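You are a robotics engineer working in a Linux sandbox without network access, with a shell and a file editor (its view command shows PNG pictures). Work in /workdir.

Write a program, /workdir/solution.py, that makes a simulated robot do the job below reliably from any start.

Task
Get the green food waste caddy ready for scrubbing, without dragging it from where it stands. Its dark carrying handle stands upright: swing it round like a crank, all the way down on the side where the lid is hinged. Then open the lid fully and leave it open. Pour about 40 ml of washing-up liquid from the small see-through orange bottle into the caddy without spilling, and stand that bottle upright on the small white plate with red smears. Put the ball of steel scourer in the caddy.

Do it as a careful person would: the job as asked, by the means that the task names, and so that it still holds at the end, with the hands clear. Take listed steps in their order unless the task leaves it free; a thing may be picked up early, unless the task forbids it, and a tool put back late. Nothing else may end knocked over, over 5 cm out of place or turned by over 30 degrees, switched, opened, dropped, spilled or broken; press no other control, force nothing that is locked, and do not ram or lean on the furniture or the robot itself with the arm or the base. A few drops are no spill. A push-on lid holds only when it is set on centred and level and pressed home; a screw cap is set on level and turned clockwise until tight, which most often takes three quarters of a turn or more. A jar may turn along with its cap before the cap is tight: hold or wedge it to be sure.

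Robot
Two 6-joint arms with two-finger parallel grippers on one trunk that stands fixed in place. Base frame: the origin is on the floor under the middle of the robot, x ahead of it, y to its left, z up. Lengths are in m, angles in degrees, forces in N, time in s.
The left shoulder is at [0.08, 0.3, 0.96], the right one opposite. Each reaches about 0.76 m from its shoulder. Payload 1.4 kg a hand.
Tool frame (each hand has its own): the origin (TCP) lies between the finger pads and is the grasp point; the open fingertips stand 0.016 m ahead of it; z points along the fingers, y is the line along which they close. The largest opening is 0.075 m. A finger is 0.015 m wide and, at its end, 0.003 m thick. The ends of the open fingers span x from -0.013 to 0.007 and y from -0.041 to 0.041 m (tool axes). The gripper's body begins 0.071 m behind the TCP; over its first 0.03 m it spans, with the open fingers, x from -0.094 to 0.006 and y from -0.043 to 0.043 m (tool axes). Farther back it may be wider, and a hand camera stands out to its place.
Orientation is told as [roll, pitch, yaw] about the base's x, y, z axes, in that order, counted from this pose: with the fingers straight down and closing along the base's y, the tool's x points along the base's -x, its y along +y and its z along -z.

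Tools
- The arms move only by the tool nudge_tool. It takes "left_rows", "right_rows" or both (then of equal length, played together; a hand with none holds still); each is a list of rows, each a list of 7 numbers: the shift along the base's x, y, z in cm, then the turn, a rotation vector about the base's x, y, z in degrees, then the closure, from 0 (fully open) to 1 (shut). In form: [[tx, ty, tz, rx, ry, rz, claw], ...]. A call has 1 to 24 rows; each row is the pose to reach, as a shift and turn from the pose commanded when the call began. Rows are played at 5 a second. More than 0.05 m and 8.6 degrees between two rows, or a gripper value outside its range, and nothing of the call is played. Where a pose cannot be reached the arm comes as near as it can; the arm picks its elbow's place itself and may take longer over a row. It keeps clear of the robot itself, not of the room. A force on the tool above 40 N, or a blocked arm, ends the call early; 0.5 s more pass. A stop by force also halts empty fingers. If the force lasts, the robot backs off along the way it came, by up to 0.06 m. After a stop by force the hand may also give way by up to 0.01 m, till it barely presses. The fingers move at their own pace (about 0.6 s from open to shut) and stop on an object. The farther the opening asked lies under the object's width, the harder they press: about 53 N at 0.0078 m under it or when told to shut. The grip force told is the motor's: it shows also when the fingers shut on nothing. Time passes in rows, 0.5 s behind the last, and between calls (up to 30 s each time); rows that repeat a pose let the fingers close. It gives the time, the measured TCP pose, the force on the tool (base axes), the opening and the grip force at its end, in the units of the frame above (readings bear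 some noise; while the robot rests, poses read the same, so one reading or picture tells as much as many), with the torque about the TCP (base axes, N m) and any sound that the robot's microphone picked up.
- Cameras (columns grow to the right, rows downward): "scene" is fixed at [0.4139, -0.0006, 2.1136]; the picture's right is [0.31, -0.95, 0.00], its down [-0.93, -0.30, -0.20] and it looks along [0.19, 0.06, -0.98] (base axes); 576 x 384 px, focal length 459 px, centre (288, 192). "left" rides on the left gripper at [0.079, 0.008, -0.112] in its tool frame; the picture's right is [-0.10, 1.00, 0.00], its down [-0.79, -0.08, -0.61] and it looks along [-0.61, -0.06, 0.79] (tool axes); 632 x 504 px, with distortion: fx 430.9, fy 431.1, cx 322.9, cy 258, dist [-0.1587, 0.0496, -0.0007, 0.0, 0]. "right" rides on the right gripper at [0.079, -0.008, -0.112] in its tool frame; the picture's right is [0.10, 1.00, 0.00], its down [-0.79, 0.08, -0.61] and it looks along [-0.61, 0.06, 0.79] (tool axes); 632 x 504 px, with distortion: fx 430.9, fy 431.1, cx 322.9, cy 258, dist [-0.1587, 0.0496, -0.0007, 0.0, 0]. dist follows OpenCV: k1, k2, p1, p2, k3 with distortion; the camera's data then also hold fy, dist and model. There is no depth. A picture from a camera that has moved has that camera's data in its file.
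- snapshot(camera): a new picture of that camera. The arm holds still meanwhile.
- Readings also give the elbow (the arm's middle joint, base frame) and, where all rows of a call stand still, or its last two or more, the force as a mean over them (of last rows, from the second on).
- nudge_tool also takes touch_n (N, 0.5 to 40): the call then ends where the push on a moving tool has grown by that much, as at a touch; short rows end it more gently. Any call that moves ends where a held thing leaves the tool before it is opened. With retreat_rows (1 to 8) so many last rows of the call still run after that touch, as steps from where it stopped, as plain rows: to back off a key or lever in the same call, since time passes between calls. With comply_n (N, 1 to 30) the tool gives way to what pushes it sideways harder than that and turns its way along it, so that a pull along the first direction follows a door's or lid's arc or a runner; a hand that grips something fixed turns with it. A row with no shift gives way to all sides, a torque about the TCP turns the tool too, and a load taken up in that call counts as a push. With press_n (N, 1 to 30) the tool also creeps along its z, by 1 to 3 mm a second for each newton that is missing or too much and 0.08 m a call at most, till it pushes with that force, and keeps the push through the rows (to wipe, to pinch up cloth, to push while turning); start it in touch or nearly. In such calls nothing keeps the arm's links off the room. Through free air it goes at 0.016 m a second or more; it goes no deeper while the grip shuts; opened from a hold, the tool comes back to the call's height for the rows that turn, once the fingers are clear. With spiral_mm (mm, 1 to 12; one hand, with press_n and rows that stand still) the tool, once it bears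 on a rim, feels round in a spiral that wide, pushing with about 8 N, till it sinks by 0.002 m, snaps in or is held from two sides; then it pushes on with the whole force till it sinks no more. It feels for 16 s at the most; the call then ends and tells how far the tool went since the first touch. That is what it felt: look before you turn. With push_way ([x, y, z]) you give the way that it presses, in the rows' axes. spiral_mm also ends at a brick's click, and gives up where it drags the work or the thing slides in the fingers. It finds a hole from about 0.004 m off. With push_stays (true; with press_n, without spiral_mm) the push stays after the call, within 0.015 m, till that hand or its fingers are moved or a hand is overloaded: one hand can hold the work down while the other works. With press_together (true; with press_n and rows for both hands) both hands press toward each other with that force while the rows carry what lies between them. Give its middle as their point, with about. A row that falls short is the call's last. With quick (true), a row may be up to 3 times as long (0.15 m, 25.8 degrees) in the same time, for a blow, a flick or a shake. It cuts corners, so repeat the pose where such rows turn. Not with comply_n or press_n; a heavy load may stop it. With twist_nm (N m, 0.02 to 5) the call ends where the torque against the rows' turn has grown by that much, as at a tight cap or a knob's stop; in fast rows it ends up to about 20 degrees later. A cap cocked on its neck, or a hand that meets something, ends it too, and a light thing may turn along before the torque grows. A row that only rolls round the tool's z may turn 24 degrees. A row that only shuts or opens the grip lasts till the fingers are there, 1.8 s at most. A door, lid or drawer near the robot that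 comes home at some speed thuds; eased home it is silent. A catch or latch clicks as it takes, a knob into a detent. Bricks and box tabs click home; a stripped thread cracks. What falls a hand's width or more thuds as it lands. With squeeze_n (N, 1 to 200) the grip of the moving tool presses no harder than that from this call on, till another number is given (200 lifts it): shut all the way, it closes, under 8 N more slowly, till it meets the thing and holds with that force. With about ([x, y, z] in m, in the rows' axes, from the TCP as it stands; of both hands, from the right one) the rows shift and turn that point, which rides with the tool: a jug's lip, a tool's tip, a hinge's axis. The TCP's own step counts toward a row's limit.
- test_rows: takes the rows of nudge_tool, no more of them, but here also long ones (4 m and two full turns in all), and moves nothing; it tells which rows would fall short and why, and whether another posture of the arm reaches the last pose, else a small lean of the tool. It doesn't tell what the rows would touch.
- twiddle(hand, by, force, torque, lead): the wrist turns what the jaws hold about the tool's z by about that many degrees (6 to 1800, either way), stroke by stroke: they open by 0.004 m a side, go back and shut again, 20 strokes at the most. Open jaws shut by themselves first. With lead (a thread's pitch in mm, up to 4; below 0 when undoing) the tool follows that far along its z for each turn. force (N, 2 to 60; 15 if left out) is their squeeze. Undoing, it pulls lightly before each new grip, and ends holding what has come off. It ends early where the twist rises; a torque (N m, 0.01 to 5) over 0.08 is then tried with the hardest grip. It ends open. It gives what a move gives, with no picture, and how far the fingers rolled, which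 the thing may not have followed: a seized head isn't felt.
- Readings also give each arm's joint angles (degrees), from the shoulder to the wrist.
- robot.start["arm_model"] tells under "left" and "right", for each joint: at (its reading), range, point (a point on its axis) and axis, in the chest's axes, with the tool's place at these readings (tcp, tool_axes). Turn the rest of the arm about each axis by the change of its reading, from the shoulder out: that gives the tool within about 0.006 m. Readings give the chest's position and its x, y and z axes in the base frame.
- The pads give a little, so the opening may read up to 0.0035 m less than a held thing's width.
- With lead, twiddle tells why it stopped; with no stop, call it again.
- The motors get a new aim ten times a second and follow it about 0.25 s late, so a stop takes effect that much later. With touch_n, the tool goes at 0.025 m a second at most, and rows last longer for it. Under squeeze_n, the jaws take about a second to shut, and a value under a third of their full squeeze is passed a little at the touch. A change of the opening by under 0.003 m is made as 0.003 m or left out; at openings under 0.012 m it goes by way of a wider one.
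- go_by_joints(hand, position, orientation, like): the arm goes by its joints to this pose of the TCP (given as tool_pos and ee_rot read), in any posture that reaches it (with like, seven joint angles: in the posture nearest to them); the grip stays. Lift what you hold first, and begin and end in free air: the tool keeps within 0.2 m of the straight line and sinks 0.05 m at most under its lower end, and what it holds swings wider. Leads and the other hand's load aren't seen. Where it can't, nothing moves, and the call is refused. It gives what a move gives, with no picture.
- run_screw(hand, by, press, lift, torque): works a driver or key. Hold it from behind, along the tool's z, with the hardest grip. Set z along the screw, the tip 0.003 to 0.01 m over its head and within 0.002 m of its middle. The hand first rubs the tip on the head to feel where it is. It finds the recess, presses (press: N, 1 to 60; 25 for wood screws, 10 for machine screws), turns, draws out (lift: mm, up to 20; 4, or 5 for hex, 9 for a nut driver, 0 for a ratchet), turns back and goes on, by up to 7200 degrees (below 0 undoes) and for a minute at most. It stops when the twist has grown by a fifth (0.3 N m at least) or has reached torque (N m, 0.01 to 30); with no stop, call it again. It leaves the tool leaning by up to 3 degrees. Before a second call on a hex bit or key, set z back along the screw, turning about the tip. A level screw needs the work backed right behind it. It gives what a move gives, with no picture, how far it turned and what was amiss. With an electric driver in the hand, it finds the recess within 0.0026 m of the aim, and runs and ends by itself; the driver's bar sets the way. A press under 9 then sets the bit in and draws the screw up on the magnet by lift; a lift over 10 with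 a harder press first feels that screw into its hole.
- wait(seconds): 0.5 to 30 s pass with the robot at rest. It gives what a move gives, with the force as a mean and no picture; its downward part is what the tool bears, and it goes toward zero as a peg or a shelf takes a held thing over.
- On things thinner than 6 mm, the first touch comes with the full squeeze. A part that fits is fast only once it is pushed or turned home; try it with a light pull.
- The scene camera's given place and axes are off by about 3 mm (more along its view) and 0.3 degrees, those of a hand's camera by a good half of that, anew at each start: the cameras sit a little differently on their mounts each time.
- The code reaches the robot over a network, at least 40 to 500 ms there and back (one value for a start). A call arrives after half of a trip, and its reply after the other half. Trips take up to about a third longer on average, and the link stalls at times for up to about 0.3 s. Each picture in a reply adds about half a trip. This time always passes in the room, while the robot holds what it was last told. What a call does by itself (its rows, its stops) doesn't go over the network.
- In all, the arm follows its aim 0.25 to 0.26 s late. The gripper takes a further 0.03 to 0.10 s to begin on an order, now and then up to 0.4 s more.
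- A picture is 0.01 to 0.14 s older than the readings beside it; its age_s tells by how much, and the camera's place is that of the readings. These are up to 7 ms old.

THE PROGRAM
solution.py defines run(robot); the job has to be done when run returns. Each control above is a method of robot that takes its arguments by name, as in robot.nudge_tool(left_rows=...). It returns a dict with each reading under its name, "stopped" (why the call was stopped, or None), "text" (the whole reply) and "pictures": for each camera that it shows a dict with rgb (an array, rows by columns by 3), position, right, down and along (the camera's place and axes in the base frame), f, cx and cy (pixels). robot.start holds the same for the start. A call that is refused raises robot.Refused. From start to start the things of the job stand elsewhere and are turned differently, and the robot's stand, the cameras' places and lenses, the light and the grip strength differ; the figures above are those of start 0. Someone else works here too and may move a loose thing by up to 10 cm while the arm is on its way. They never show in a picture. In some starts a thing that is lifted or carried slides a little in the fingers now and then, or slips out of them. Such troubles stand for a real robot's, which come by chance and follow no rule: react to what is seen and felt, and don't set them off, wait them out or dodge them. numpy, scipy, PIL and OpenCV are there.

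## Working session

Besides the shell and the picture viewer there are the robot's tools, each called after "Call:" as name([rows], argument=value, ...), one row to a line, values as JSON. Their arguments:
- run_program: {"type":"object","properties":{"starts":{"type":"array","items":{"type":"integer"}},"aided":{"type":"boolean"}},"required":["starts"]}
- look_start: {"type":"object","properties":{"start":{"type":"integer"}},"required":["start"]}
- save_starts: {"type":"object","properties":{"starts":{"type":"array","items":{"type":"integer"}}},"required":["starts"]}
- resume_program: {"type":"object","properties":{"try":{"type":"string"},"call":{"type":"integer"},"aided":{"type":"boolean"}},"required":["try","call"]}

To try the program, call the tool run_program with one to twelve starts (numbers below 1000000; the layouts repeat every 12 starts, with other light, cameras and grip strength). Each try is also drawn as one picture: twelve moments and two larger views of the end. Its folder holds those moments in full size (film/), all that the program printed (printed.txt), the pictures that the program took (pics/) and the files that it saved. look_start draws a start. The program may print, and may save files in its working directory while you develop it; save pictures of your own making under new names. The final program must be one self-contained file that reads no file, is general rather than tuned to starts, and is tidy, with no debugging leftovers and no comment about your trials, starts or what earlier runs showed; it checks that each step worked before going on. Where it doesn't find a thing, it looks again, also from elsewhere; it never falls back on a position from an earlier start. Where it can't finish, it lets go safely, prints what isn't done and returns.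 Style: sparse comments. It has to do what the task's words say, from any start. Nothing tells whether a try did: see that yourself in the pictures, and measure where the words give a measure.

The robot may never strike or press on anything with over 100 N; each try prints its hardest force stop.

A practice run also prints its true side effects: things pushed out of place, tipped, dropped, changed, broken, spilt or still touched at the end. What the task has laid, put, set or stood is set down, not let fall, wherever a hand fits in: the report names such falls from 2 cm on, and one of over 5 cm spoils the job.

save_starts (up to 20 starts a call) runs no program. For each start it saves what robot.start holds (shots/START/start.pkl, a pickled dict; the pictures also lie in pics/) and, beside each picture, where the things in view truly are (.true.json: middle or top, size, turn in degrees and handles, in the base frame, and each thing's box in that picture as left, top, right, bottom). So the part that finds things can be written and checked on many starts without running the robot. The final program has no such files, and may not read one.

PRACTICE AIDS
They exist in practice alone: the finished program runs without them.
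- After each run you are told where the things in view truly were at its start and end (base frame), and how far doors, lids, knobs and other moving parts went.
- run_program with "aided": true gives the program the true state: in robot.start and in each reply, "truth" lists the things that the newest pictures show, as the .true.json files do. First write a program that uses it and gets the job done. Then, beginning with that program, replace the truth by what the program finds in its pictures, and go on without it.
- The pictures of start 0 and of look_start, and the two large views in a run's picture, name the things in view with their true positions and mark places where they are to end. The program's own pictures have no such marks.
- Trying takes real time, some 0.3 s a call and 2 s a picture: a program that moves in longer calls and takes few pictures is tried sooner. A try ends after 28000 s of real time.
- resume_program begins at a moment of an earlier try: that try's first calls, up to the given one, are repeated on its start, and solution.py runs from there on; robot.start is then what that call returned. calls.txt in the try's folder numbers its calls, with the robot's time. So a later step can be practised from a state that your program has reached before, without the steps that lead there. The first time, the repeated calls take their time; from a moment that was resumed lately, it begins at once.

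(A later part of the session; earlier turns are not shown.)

```bash
cd /workdir && cat src/g_job.py
```

```text
# ---------------------------------------------------------------- the job

DOSE, DOSE_SHORT = 40.0, 2.5
DWELL = 4.0
PINCH = 4.5


class Job(Watcher):
    def __init__(self, robot):
        super().__init__(robot)
        self.poured, self.tipped, self.late = 0.0, None, 0.5
        self.bottle_stands, self.scourer_in = False, False

    def swing_handle(self):
        world = self.world
        for end in (0,) if world.handle < -40 else (90, 55):
            plan = cheapest(fork_plan(world, hand, end) for hand in SIDE)
            if plan.lack < 1:
                break
        hand, poses = plan.hand, usable(plan, "swing the handle").poses()
        self.grip(hand, FORK)
        self.travel(hand, poses[0])
        for pose in poses[1:3]:
            self.sight_caddy(hand)
            self.goto(hand, pose, within=0.002)
        for k in (4, 6):
            self.move({hand: poses[k - 1:k + 1]}, step=0.012, turn=5)
            world.handle = plan.turns[k] + (10 if plan.turns[k] > 45 else -10)
            self.sight_caddy(hand, handle=10, needed=False)
            self.settle({hand: poses[k]}, within=0.003, tries=1)
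        self.slack[hand][2] = max(self.slack[hand][2], 0)
        self.move({hand: poses[7:9]}, step=0.012, turn=5)
        world.handle = HANDLE_DOWN if end else 0.0
        self.move({hand: poses[9:]}, step=0.015)

    def hook_lid(self, plan):
        world, hand, poses = self.world, plan.hand, plan.poses()
        self.grip(hand, OPEN)
        self.travel(hand, poses[0])
        self.sight_caddy(hand)
        for pose in (poses[1], (0.35 * poses[1][0] + 0.65 * poses[2][0], poses[2][1]), poses[2]):
            self.goto(hand, pose, step=0.008, point=plan.tip)
            self.sight_caddy(hand)
        self.goto(hand, poses[2], point=plan.tip)
        for first, last in ((3, 3), (4, 5), (6, 7), (8, 9), (10, 11), (12, 13)):
            self.move({hand: poses[first:last + 1]}, step=0.008, turn=4)
            self.settle({hand: poses[last]}, point=plan.tip, within=0.002 if last < 4 else 0.004, tries=2)
            if last < 13:
                self.check_lid(hand, plan.lid[last])
        world.lid = LID_OPEN
        self.move({hand: poses[14:]}, step=0.015)

    def pinch_lid(self, plans):
        world = self.world

        def go(k, away=0.0, **options):
            goals = {plan.hand: (plan.p[k] - away * plan.inward, plan.R[k]) for plan in plans}
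            self.move({hand: [pose] for hand, pose in goals.items()}, step=0.008, turn=5)
            self.settle(goals, PINCH_TIP, **options)
            self.watch(plans, k)

        for plan in plans:
            self.grip(plan.hand, 0)
            self.travel(plan.hand, plan.poses()[0])
            self.sight_caddy(plan.hand)
        for k, away in ((1, 0), (2, 0.004)):
            go(k, away, within=0.0015)
            for hand in SIDE:
                self.sight_caddy(hand)
        go(2, 0.001, within=0.0015)
        try:
            self.push = {plan.hand: PINCH * plan.inward for plan in plans}
            for k in range(2, 9):
                go(k, within=0.003, tries=1)
                if k in (4, 6):
                    self.check_lid(plans[k == 4].hand, plans[0].lid[k])
            world.lid = LID_OPEN
        finally:
            self.push, self.slack = ({hand: np.zeros(n) for hand in SIDE} for n in (3, 6))
            poses = {hand: self.pose(hand) for hand in SIDE}
            self.follow({plan.hand: [(poses[plan.hand][0] - away * plan.inward, poses[plan.hand][1]) for away in (0, 0.035)] for plan in plans}, step=0.008)
            self.watch(plans, 9)

    def push_lid(self, plan):
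        hand, poses = plan.hand, plan.poses()
        self.grip(hand, 0)
        self.travel(hand, poses[0])
        self.sight_caddy(hand, lid=3, needed=False)
        self.goto(hand, poses[1], within=0.003)
        self.move({hand: poses[2:5]}, step=0.006, turn=4)
        self.world.lid = LID_OPEN
        self.move({hand: poses[5:]}, step=0.015)

    def open_lid(self):
        world = self.world
        if world.lid > 45:
            return self.push_lid(usable(cheapest(push_plan(world, hand) for hand in SIDE), "push the lid"))
        hook = cheapest(hook_plan(world, hand) for hand in SIDE)
        if hook.lack > 0.65:
            pinch = pinch_plans(world)
            if max(plan.lack for plan in pinch) < hook.lack:
                return self.pinch_lid([usable(plan, "lift the lid") for plan in pinch])
        self.hook_lid(usable(hook, "lift the lid"))

    def take_bottle(self, plan):
        world, hand, poses = self.world, plan.hand, usable(plan, "take the bottle").poses()
        self.grip(hand, OPEN)
        if plan.hold.by_neck:
            self.travel(hand, view_plan(world, hand, world.things["bottle"] + 0.06 * UP, 0.2).poses()[0])
            self.sight_bottle(hand)
        self.travel(hand, poses[0])
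        for pose in poses[1:4]:
            self.sight_bottle(hand, needed=not plan.hold.by_neck)
            self.goto(hand, pose, step=0.01)
        self.grip(hand, 0, 35)
        if abs(self.gap(hand) - (0.022 if plan.hold.by_neck else 0.066)) > 0.008:
            self.grip(hand, OPEN)
            raise Failed("the fingers missed the bottle")
        self.holds[hand], self.bottle_stands = plan.hold, False
        self.taken_from = world.things.pop("bottle")
        self.goto(hand, poses[4], step=0.008, within=0.004, tries=1)

    def stand_bottle(self, hand, at):
        """Sets the bottle down on the counter at a spot, or on the plate if none is given."""
        world, on_plate = self.world, at is None
        for _ in range(3):
            at = world.things["plate"] + PLATE_WELL if on_plate else at
            plan = usable(stand_plan(world, hand, self.holds[hand], at), "stand the bottle")
            self.travel(hand, plan.poses()[0])
            self.glance()
            if not on_plate or np.linalg.norm(world.things["plate"] + PLATE_WELL - at) < 0.012:
                break
        if not self.holds[hand].by_neck:
            self.wait(1)
            self.gauge(hand)
        p, R = self.holds[hand].tool(at, spin(plan.x[0] * UP))
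        self.goto(hand, (p + 0.035 * UP, R), step=0.01, within=0.003, tries=2)
        self.goto(hand, (p + 0.012 * UP, R), step=0.01, within=0.002)
        for depth in (0.012, 0.018, 0.024, 0.03):
            before = self.pose(hand)[0][2]
            touched = not self.follow({hand: [(p - depth * UP, R)]}, step=0.003, touch_n=5)
            height = self.pose(hand)[0][2]
            if touched and height < p[2] + 0.005 or height > before - 0.001:
                break
        self.grip(hand, OPEN)
        del self.holds[hand]
        world.things["bottle"] = at
        off = self.pose(hand)[0] - plan.p[1]
        self.move({hand: [(q + off, S) for q, S in plan.poses()[2:]]}, step=0.01)
        self.bottle_stands = bool(self.sight_bottle(hand, needed=False))

    def fetch(self, use):
        """Gives a hand that holds the bottle and is fit for a use; where it must first be set down for one, does that instead."""
        world = self.world
        if not self.holds:
            at = self.locate("bottle")
            grips = {hand: grip_plan(world, hand) for hand in SIDE}
            del world.things["bottle"]
            uses = {hand: use(hand, grips[hand].hold if grips[hand].lack < 1 else USUAL_HOLD) for hand in SIDE}
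            world.things["bottle"] = at
            plan = min(grips.values(), key=lambda grip: grip.cost + uses[grip.hand].cost + 9 * (grip.lack > 1))
            self.take_bottle(plan if plan.lack < 1 else cheapest([plan] + [grip_plan(world, hand, True) for hand in SIDE]))
        (hand, hold), = self.holds.items()
        if hold.height < SHOULDER and use(hand, hold).lack < 1:
            return hand
        users = [user for user in SIDE if use(user, USUAL_HOLD).lack < 1]
        self.stand_bottle(hand, free_spot(world, hand, hold, users, self.taken_from))

    def tilt(self, hand, lean=np.eye(3)):
        return angle(lean @ self.pose(hand)[1] @ self.holds[hand].axes[:, 2], UP)

    def tally(self, hand):
        """Reads the level, and books what has run out since the bottle was last tipped.

        That tells how freely it runs, unless the bottle has slid meanwhile: then the level is no surer than the reckoning.
        """
        self.wait(2)
        ml, lean = self.gauge(hand)
        if self.tipped:
            (before, lip, course), self.tipped = self.tipped, None
            offsets = np.arange(-2.5, 8, 0.1)
            print("round: model %.1f got %.1f ml %.1f brim %.1f late %.1f slid %.1f" % (outflow(before, course), before - ml, before, brim_tilt(before), self.late, 1e3 * np.linalg.norm(self.holds[hand].lip - lip)))
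            if np.linalg.norm(self.holds[hand].lip - lip) > 0.0015:
                self.poured += (before - ml + outflow(before, course)) / 2
            else:
                self.poured += before - ml
                flows = outflow(before, [(tilt + offsets, seconds) for tilt, seconds in course]) + 0.01 * offsets
                self.late += np.interp(before - ml, flows, offsets)
        return ml, lean

    def tip(self, hand, tilted, lean, ml, want):
        """Creeps up to the tilt at which a portion runs out and stays till it should have."""
        tilts = np.arange(50, 100, 0.1)
        peak = np.interp(want, outflow(ml, [(tilts, DWELL)]), tilts) - self.late
        asked, course = peak - 7 + self.tilt(hand) - self.tilt(hand, lean), []
        self.move({hand: tilted(*np.linspace(self.tilt(hand), asked, 5)[1:])}, turn=3)
        self.tipped = ml, self.holds[hand].lip, course
        for _ in range(14):
            asked += np.clip(0.8 * (peak - self.tilt(hand, lean)), 0, 3)
            began = self.now["time_s"]
            self.move({hand: tilted(asked)}, turn=4)
            course.append((self.tilt(hand, lean) + self.late, self.now["time_s"] - began))
            if outflow(ml, course + [(course[-1][0], 1.2 * course[-1][1])]) > want:
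                break
        self.probe(hand, lean, course)
        course.append((course[-1][0], 0.7 * course[-1][1]))

    def pour(self):
        """Pours in portions, and reads the level after each."""
        world = self.world
        hand = self.fetch(lambda hand, hold: pour_plan(world, hand, hold, 52, 84))
        if not hand:
            return
        ml, _ = self.tally(hand)
        first, last, hold = brim_tilt(ml) - 25, brim_tilt(ml + self.poured - DOSE) + 3, self.holds[hand]
        plan = usable(pour_plan(world, hand, hold, first, last), "pour")

        def tilted(*tilts):
            p, R = pour_poses(world, self.holds[hand], plan.x[None], np.minimum(tilts, last + 9), last)
            return list(zip(p[0], R[0]))

        self.travel(hand, tilted(first)[0])
        self.settle({hand: tilted(first)[0]}, within=0.006, tries=1)
        self.sight_caddy(hand, needed=False)
        for _ in range(7):
            self.goto(hand, tilted(first)[0], within=0.004, tries=2)
            self.check_caddy()
            ml, lean = self.tally(hand)
            self.probe(hand, lean, "tilted")
            due, slid = DOSE - self.poured, np.linalg.norm(self.holds[hand].lip - hold.lip)
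            if due < DOSE_SHORT or slid > max(0.003, 0.017 * (1.1 - plan.lack)):
                return
            try:
                self.tip(hand, tilted, lean, ml, min(due, max(due * (0.75 if self.poured > 3 else 0.4), 12)))
            finally:
                self.follow({hand: tilted(*np.linspace(max(self.tilt(hand) - 6, first), first, 5))}, turn=4)

    def shelve(self):
        world = self.world
        at = self.locate("plate") + PLATE_WELL
        hand = self.fetch(lambda hand, hold: stand_plan(world, hand, hold, at))
        if hand:
            self.stand_bottle(hand, None)

    def pick_scourer(self):
        world, planned = self.world, self.locate("scourer")
        plan = usable(cheapest(pick_plan(world, hand, planned + 0.012 * UP) for hand in SIDE), "take the scourer")
        hand, poses = plan.hand, plan.poses()
        self.grip(hand, OPEN)
        self.travel(hand, poses[0])
        for p, R in poses[1:3]:
            if not self.spy("scourer", self.picture(hand), world.things["scourer"], 0.04):
                raise Failed("the scourer is not where it was")
            shift = world.things["scourer"] - planned
            self.goto(hand, (p + shift, R), within=0.002, tries=2)
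        self.grip(hand, 0, 15)
        if not self.grasps(hand):
            self.grip(hand, OPEN)
            raise Failed("the fingers missed the scourer")
        self.taken_from, self.scourer_in = world.things.pop("scourer"), False
        self.windows.clear()
        self.move({hand: [(poses[3][0] + shift, R)]})
        return hand

    def put_scourer(self):
        hand = next(filter(self.grasps, SIDE), None) or self.pick_scourer()
        poses = usable(drop_plan(self.world, hand), "reach into the caddy").poses()
        self.travel(hand, poses[0])
        self.check_caddy()
        self.sight_caddy(hand, needed=False)
        self.move({hand: poses[1:2]}, step=0.01)
        self.goto(hand, poses[2], step=0.01, within=0.003)
        if not self.grasps(hand):
            raise Failed("the scourer slipped")
        self.grip(hand, OPEN)
        self.scourer_in, self.windows["scourer"] = True, (self.world.origin, 0.22)
        self.move({hand: poses[1::-1]}, step=0.012)

    def undone(self):
        """The steps that the last survey shows to be left, in their order."""
        world, things = self.world, self.world.things
        shelved = self.bottle_stands and np.linalg.norm(things.get("bottle", 9) - things.get("plate", 0)) < 0.04
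        steps = [(world.handle > 85, "the handle is not down", self.swing_handle),
                 (world.lid > 100, "the lid is not open", self.open_lid),
                 (self.poured > DOSE - 2 * DOSE_SHORT, "the washing-up liquid is not poured", self.pour),
                 (shelved, "the bottle is not on the plate", self.shelve),
                 (self.scourer_in and "scourer" in self.unseen, "the scourer is not in the caddy", self.put_scourer)]
        return [step[1:] for step in steps if not step[0]]

    def back_off(self):
        self.wait(0.5)
        self.holds = {hand: hold for hand, hold in self.holds.items() if self.grasps(hand)}
        self.glance()
        for hand in set(SIDE) - self.parked:
            self.mind_arms()
            p, R = self.pose(hand)
            liked = 0.03 * UP if self.grasps(hand) else -0.06 * R[:, 2]
            self.follow({hand: escape_plan(self.world, hand, p, R, self.balls(hand), liked).poses()}, step=0.01)

    def let_go(self):
        """Sets down what is still held, and clears the hands."""
        for hand in filter(self.grasps, SIDE):
            if hand in self.holds:
                self.stand_bottle(hand, free_spot(self.world, hand, self.holds[hand], SIDE, self.taken_from))
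            else:
                poses = pick_plan(self.world, hand, self.taken_from + 0.014 * UP).poses()
                self.travel(hand, poses[3])
                self.goto(hand, poses[2], within=0.003)
                self.grip(hand, OPEN)
                self.move({hand: poses[1::-1]})
        self.park(*SIDE)

    def attempt(self, action):
        try:
            action()
            return True
        except (Failed, self.robot.Refused) as trouble:
            print("Trouble:", trouble)
            try:
                self.back_off()
            except (Failed, self.robot.Refused):
                pass
            return False

    def work(self):
        tries, pouring = [], False
        while max(map(tries.count, tries), default=0) < 5:
            if not pouring and not self.attempt(self.survey):
                tries.append(self.survey)
            elif self.undone():
                step = self.undone()[0][1]
                tries.append((step, self.poured // 4))
                pouring = self.attempt(step) and step == self.pour and bool(self.holds)
            else:
                break
        else:
            any(self.attempt(self.let_go) for _ in range(2))
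            self.attempt(self.survey)
        for what, _ in self.undone():
            print("Not done:", what)
        print("About %.0f ml poured." % self.poured)


def run(robot):
    job = Job(robot)
    job.attempt(job.rise)
    job.work()
```

```bash
cd /workdir && cat dev/dbg.py build.sh dev/sv.py; ls runs | tail -20
```

```text
from PIL import Image
import time
np.set_printoptions(suppress=True, precision=1, linewidth=220)
MM = np.array([1e3, 1e3, 1e3, 1, 1, 1])
_n = [0]
def save_fit(view, fit, tag):
    im = (255 * (np.clip(view.img, 0, 255) / 255) ** .7).astype(np.uint8)
    if fit is not None and hasattr(fit, "px"):
        for a, k in zip(fit.px, fit.hits): cv2.circle(im, tuple(int(q) for q in np.round(a)), 1, (255, 0, 0) if k > .3 else (0, 0, 255), -1)
    _n[0] += 1
    Image.fromarray(im[::-1, ::-1] if view.covers else im).save("fit%03d_%s.jpg" % (_n[0], tag), quality=88)
_best = best
_last = [None, None]
def best(fits):
    f = _best(fits); _last[0] = f; return f
_pic = Rig.picture
def picture(self, camera):
    _last[1] = _pic(self, camera); return _last[1]
Rig.picture = picture
_sight = Watcher.sight
def sight(self, hand, view, shape, *a, **k):
    if shape is not caddy_shape: shape.__name__ = "bot"
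    r = _sight(self, hand, view, shape, *a, **k); f = _last[0]; save_fit(_last[1], f, hand[0] + shape.__name__[:3])
    print("#%d t%.0f %s %s %s sup %.2f n %d surp %.1f x %s own %s sd %s" % (_n[0], self.now["time_s"], hand[0], shape.__name__[:3], "ok" if r else "NO", f.support, len(f.hits), f.surprise, f.x[:6] * MM, f.own * (1e3 if len(f.own) == 1 else 1), 1e3 * np.sqrt(np.diag(f.doubt))[:3]))
    return r
Watcher.sight = sight
_held = [None]; _hb = held_bottle
def held_bottle(*a):
    _held[0] = _hb(*a); return _held[0]
_gauge = Watcher.gauge
def gauge(self, hand):
    try: return _gauge(self, hand)
    finally:
        f = _held[0]; save_fit(_last[1], f, hand[0] + "gau")
        print("#%d t%.0f gauge sup %.2f tcp %s lev %.1f ml %.1f tilt %.1f (thought %.1f) gap %.1f" % (_n[0], self.now["time_s"], f.support, np.r_[1e3 * (f.pivot - f.p) @ f.R, np.degrees(np.arcsin(-f.R[:, 2] @ _last[1].tool[1][:, 2]))], 1e3 * f.own[0], volume(f.own[0], upward(*f.own[1:])), angle(upward(*f.own[1:]), UP), angle(f.R[:, 2], UP), 1e3 * self.gap(hand)))
Watcher.gauge = gauge
_glance = Watcher.glance
def glance(self):
    r = _glance(self)
    print("  glance", {k[:3]: (1e3 * v[:2]).round().astype(int).tolist() for k, v in self.world.things.items() if k not in self.unseen})
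    return r
Watcher.glance = glance
_survey = Watcher.survey
def survey(self, *a):
    try: _survey(self, *a)
    finally:
        w = self.world; f = _last[0]; save_fit(_last[1], f, "scene")
        print("#%d t%.0f survey sup %.2f cad %s yaw %.1f own %s" % (_n[0], self.now["time_s"], f.support, 1e3 * w.origin[:2], rotvec(w.axes)[2], f.own))
Watcher.survey = survey
_cheap = cheapest
def cheapest(plans):
    p = _cheap(plans); return p
_init = Plan.__init__
def init(self, world, hand, way, *a, **k):
    _init(self, world, hand, way, *a, **k); self.name = way.__qualname__.split(".")[0]
    PLANS.append("%s %s %.2f" % (self.name[:-5], hand[0], self.lack))
PLANS = []
Plan.__init__ = init
_travel = Rig.travel
def travel(self, hand, *a, **k):
    if PLANS: print("plans:", "; ".join(PLANS)); PLANS.clear()
    _travel(self, hand, *a, **k)
Rig.travel = travel
_play = Rig.play
def play(self, rows, **o):
    r = _play(self, rows, **o)
    if not r: print("STOP t%.0f" % self.now["time_s"], (self.now["stopped"] or "")[:90], [l for l in self.now["text"].split("\n") if "reach" in l])
    if self.now.get("heard"): print("heard t%.0f" % self.now["time_s"], self.now["heard"])
    return r
Rig.play = play

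import builtins
_log = open("log.txt", "w")
_short = []
def print(*a):
    line = " ".join(str(x) for x in a); _log.write(line + "\n"); _log.flush()
    if line.startswith(("Trouble", "Not done", "About")): builtins.print(line)

import pickle, os
def probe(self, hand, lean, what):
    true = [t.get("tilt") for t in self.now.get("truth") or [] if t["name"].startswith("washing")]
    print("  probe true", true, "seeming %.1f leaned %.1f" % (self.tilt(hand), self.tilt(hand, lean)), what if isinstance(what, str) else "course " + " ".join("%.1f/%.1f" % c for c in what))
Job.probe = probe
def watch(self, plans, k):
    w = self.world; out = "  k%d t%.0f" % (k, self.now["time_s"])
    for plan in plans:
        p, R = self.pose(plan.hand); miss = (p + R @ PINCH_TIP - plan.p[k] - plan.R[k] @ PINCH_TIP) @ w.axes @ swing(plan.lid[k])
        out += " %s %s" % (plan.hand[0], (1e3 * miss).round(1))
    t = {t["name"]: t for t in self.robot.snapshot(camera="scene").get("truth") or []} if self.robot.start.get("truth") and k > 1 else {}
    if t:
        c = t["food waste caddy"]; C0.append(np.array(c["centre"]))
        out += " lid %s/%d c %s t%d y%d" % (t["food waste caddy lid"]["now"], plans[0].lid[k], (1e3 * (C0[-1] - C0[0]) @ w.axes).round(), c["tilt"], c["yaw"])
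    if k == 1: out += " x " + " ".join(str((p.x * [1e3, 100, 100, 1, 1, 1]).round()) for p in plans)
    print(out)
C0 = []
Job.watch = watch
class Spy:
    def __init__(self, robot, job): self.r, self.job, self.n, self.states = robot, job, 0, {}; self.start, self.Refused = robot.start, robot.Refused
    def __getattr__(self, name):
        def call(**k):
            d = {a: b for a, b in self.job.__dict__.items() if a not in ("robot", "now", "world", "holds", "was_green")}
            self.states[self.n + 1] = pickle.dumps((d, self.job.world.__dict__, {h: (v.foot, v.axes, v.gauged) for h, v in self.job.holds.items()}))
            r = getattr(self.r, name)(**k); self.n += 1
            if name != "snapshot":
                hs = [h for h in SIDE if h + "_rows" in k]
                _calls.write("%d %.1f %s %s\n" % (self.n, r["time_s"], name, " ".join("%s n%d cmd %s %s read %s %s F %s gap %.1f" % (h[0], len(k[h + "_rows"]), (1e3 * self.job.cmd[h][0]).round(), angles_of(self.job.cmd[h][1]), (1e3 * np.array(r[h + "_tool_pos"])).round(), angles_of(Rot.from_euler("xyz", r[h + "_ee_rot"], degrees=True).as_matrix() @ np.diag([-1.0, 1, -1])), r[h + "_contact_force"], 1e3 * r[h + "_finger_gap"]) for h in hs)))
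            else:
                _calls.write("%d snap %s #%d\n" % (self.n, k["camera"], _n[0] + 1))
                for t in r.get("truth") or []:
                    if "caddy" in t["name"]: _calls.write("   true %s %s\n" % (t["name"][:16], {a: b for a, b in t.items() if a not in ("name", "box", "size", "handles")}))
            _calls.flush()
            return r
        return call
_calls = open("moves.txt", "w")
_jinit = Job.__init__
JOBS = []
def jinit(self, robot):
    _jinit(self, robot); self.robot = Spy(robot, self); JOBS.append(self)
Job.__init__ = jinit
def resume(robot, run, call):
    j = Job(robot); j.robot.n = call
    d, w, h = pickle.loads(pickle.load(open("/workdir/runs/%s/states.pkl" % run, "rb"))[call + 1 if RESUME_NEXT else call])
    cmd = pickle.loads(pickle.load(open("/workdir/runs/%s/states.pkl" % run, "rb"))[call])[0]
    j.__dict__.update(d); j.cmd, j.claw = cmd["cmd"], cmd["claw"]; j.world.__dict__.update(w); j.holds = {k: Hold(*v) for k, v in h.items()}
    j.was_green = np.ones((384, 576), np.uint8)
    return j
RESUME_NEXT = False
main = run
def run(robot):
    try: main(robot)
    finally: pickle.dump(JOBS[-1].robot.states, open("states.pkl", "wb"))
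#!/bin/sh
cd /workdir && cat src/*.py dev/dbg.py "$@" > solution.py && python3 -m py_compile solution.py && echo built
import sys, re, glob, pickle, json, os, time
exec(''.join(open(f).read() for f in sorted(glob.glob('/workdir/src/*.py'))))
from PIL import Image
np.set_printoptions(suppress=True, precision=1, linewidth=200)
def loadpic(f):
    d = json.load(open(f[:-4] + '.json')); d['rgb'] = np.array(Image.open(f).convert('RGB')); return d
def cases(run, kind='cad'):
    D = '/workdir/runs/%s/' % run; states = pickle.load(open(D + 'states.pkl', 'rb')); gap = {'left': .075, 'right': .075}
    pics = [f for f in sorted(glob.glob(D + 'pics/*.png')) if not os.path.basename(f).startswith('000')]; k = 0
    for l in open(D + 'moves.txt'):
        for h, g in re.findall(r' ([lr]) n\d+ cmd.*? gap ([\d.]+)', l): gap['left' if h == 'l' else 'right'] = float(g) / 1000
        m = re.match(r'(\d+) snap (\w+) #(\d+)', l)
        if not m: continue
        f = pics[k]; k += 1; cam = m.group(2); assert cam in f, (f, l)
        if not glob.glob(D + 'fit%03d_%s*' % (int(m.group(3)), cam[0] + kind if cam != 'scene' else kind)): continue
        j = Job.__new__(Job); d, w, h = pickle.loads(states[int(m.group(1))]); j.__dict__.update(d); j.world = World(); j.world.__dict__.update(w)
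        j.holds = {a: Hold(*v) for a, v in h.items()}; pic = loadpic(f)
        class R:
            def snapshot(self, camera): return {'pictures': {camera: pic}}
        j.robot = R(); j.now = {a + '_finger_gap': g for a, g in gap.items()}
        if cam != 'scene':
            rd = hand_view(pic, cam, gap[cam], 0, lambda *p: p).read; j.read = lambda hand, rd=rd: rd
        yield int(m.group(3)), cam, j, f
_b = best; last = [None]
def best(fits):
    last[0] = _b(fits); return last[0]
if __name__ == '__main__':
    for run in sys.argv[1:]:
        out = []
        for n, cam, j, f in cases(run):
            w = j.world; fresh = cam not in j.sighted
            r = j.sight_caddy(cam, handle=10 if 1 < abs(w.handle) < 85 else 1, lid=6 if 1 < w.lid < 100 else 0, needed=False); ft = last[0]
            out.append('%d%s:%d%s' % (n, '*' * fresh, 100 * ft.support, '' if r else '!') + ('(%d)' % len(ft.hits) if len(ft.hits) < 80 else ''))
        print(run, ' '.join(out))
023_start52
023_start53
023_start56
023_start57
023_start58
024_start63
024_start66
025_start66
026_start62
026_start63
026_start66
026_start67
027_start67
028_start67
029_start67
030_start67
031_start67
032_start62
033_start67
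034_start62
```

```bash
cd /workdir && (PALE=0.06 python3 dev/sv.py 023_start52 023_start53 023_start56 023_start57 023_start58 024_start63 026_start62 026_start63 026_start66 026_start67 > /tmp/a.txt &  PALE=0.065 python3 dev/sv.py 023_start52 023_start53 023_start56 023_start57 023_start58 024_start63 026_start62 026_start63 026_start66 026_start67 > /tmp/b.txt; wait); cat /tmp/a.txt; echo; cat /tmp/b.txt; ls dev
```

```text
023_start52 2*:91 3:90 4:79 5:84 7*:58 8:61 9:63 10:64 11:61 12:59 13:74 14:95 15:84 23*:99(40) 33*:51 38*:74(79)
023_start53 2*:98 3:90 4:85 5:94 7*:91(61) 8:70 9:65 10:66 11:84 12:90 13:83 14:72 15:89 22*:65 32*:0!(0) 32*:0!(0) 32*:70
023_start56 2*:81 3:87 4:80 5:80 7*:78(58) 8:76 9:70 10:67 11:68 12:73 13:80 14:80 15:78 22*:97 33*:55 38*:72 48*:46(60) 48*:50(41) 48*:79
023_start57 2*:91 3:86 4:83 5:82 7*:87(63) 8:75 9:75 10:78 11:81 12:86 13:68 14:80 15:71 22*:77 31*:82 36*:88
023_start58 2*:87 3:89 4:76 5:82 7*:84(69) 8:76 9:67 10:67 11:81 12:78 13:66 14:70 15:80 22*:76 32*:85(46) 32*:90(36) 32*:78
024_start63 2*:41! 4*:75 5:77 6:65 7:58 9*:75 10*:57 11:71 12:49 13:72 14:49 15:62 16:65 17:17! 18:17! 19:9! 20:26! 21:33! 22:22! 23:0! 24:21! 25:0! 26:22! 27:0! 28:20! 30*:74 31*:73 32:72 33:72 34:72 35:72 36:74 37:57 38:69 39:62 40:82 41:76 42:83 43:83 44:89 45:91 46:0! 47:16! 48:0! 49:13! 51*:82(45) 52:89 53:93 54:98 55:81 56:87 57:89 58:91 59:92 65*:79(59) 73*:77(73) 73*:79!(24) 73*:88
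026_start62 2*:83 3:81 4:76 5:93 7*:87 8*:75 9:78 10:75 11:72 12:71 13:56 14:54 15:66 16:89 17:73 19*:62 20:51 21:48 22:45 23:46 25*:77 26*:70 27:71 28:71 29:71 30:70 31:46 32:51 33:39! 35*:80 36*:74 37:75 38:70 39:75 40:71 41:68 42:77 43:88 44:41! 45:85
026_start63 2*:73 4*:72 5:76 6:66 7:58 9*:44(54) 11*:76 12*:73 13:69 14:67 15:70 16:61 17:55 18:71 19:79 20:87 21:32!
026_start66 2*:92 3:94 4:85 5:76 7*:63 8:54 10*:57 11:49 12:49 13:47 14:62 15:48 16:50 17:50 18:43 20*:71 21:81 22:83 23:82 24:84 25:84 26:97 27:95 28:94
026_start67 2*:92 3:89 4:91 5:87 7*:71 8*:72 9:62 10:71 11:61 12:71 13:11! 15*:74 16*:68 17:63 18:67 19:58 20:65 21:56 22:61 23:74 24:21!

023_start52 2*:91 3:90 4:79 5:84 7*:62 8:64 9:66 10:65 11:61 12:59 13:76 14:95 15:86 23*:99(40) 33*:52 38*:75(79)
023_start53 2*:98 3:90 4:86 5:94 7*:91(61) 8:70 9:66 10:66 11:84 12:90 13:82 14:73 15:87 22*:66 32*:0!(0) 32*:0!(0) 32*:71
023_start56 2*:80 3:87 4:81 5:80 7*:79(58) 8:77 9:71 10:67 11:69 12:73 13:80 14:81 15:79 22*:98 33*:59 38*:83 48*:53(61) 48*:58(40) 48*:78
023_start57 2*:91 3:86 4:82 5:82 7*:87(63) 8:75 9:75 10:78 11:81 12:86 13:70 14:80 15:71 22*:77 31*:83 36*:88
023_start58 2*:87 3:89 4:76 5:84 7*:84(68) 8:76 9:67 10:67 11:82 12:79 13:66 14:71 15:80 22*:79 32*:85(46) 32*:90(36) 32*:78
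024_start63 2*:40! 4*:74 5:78 6:65 7:59 9*:75 10*:57 11:71 12:50 13:72 14:49 15:62 16:65 17:17! 18:17! 19:10! 20:25! 21:33! 22:21! 23:0! 24:20! 25:0! 26:22! 27:0! 28:20! 30*:74 31*:73 32:73 33:72 34:72 35:72 36:74 37:57 38:69 39:62 40:83 41:76 42:83 43:83 44:90 45:90 46:0! 47:17! 48:0! 49:13! 51*:81(45) 52:89 53:93 54:98 55:81 56:88 57:89 58:92 59:91 65*:81(59) 73*:78(73) 73*:80!(24) 73*:91
026_start62 2*:83 3:82 4:76 5:93 7*:87 8*:75 9:78 10:75 11:72 12:71 13:57 14:54 15:66 16:88 17:73 19*:63 20:51 21:48 22:45 23:46 25*:78 26*:70 27:71 28:71 29:71 30:70 31:46 32:51 33:39! 35*:81 36*:74 37:77 38:70 39:75 40:71 41:68 42:77 43:88 44:42 45:85
026_start63 2*:71 4*:73 5:77 6:66 7:60 9*:44(54) 11*:75 12*:74 13:69 14:68 15:70 16:61 17:55 18:72 19:79 20:87 21:32!
026_start66 2*:92 3:95 4:85 5:77 7*:65 8:55 10*:58 11:51 12:49 13:48 14:62 15:48 16:50 17:52 18:43 20*:75 21:83 22:86 23:85 24:84 25:85 26:97 27:95 28:95
026_start67 2*:92 3:88 4:91 5:87 7*:71 8*:73 9:62 10:71 11:61 12:71 13:11! 15*:74 16*:68 17:64 18:67 19:61 20:65 21:55 22:63 23:74 24:21!
all.py
base.py
cad.py
crop.py
dbg.py
e1.py
e2.py
e3.py
e4.py
e5.py
e6.py
e7.py
e8.py
feas.py
g1.py
g2.py
g3.py
io.py
liq0.py
mont.py
r1.py
r2.py
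r3.py
r4.py
r5.py
r6.py
rig0.py
s1.py
sag.py
shape0.py
show.sh
sv.py
tmp1.py
vis0.py
vis1.py
x.npy
```

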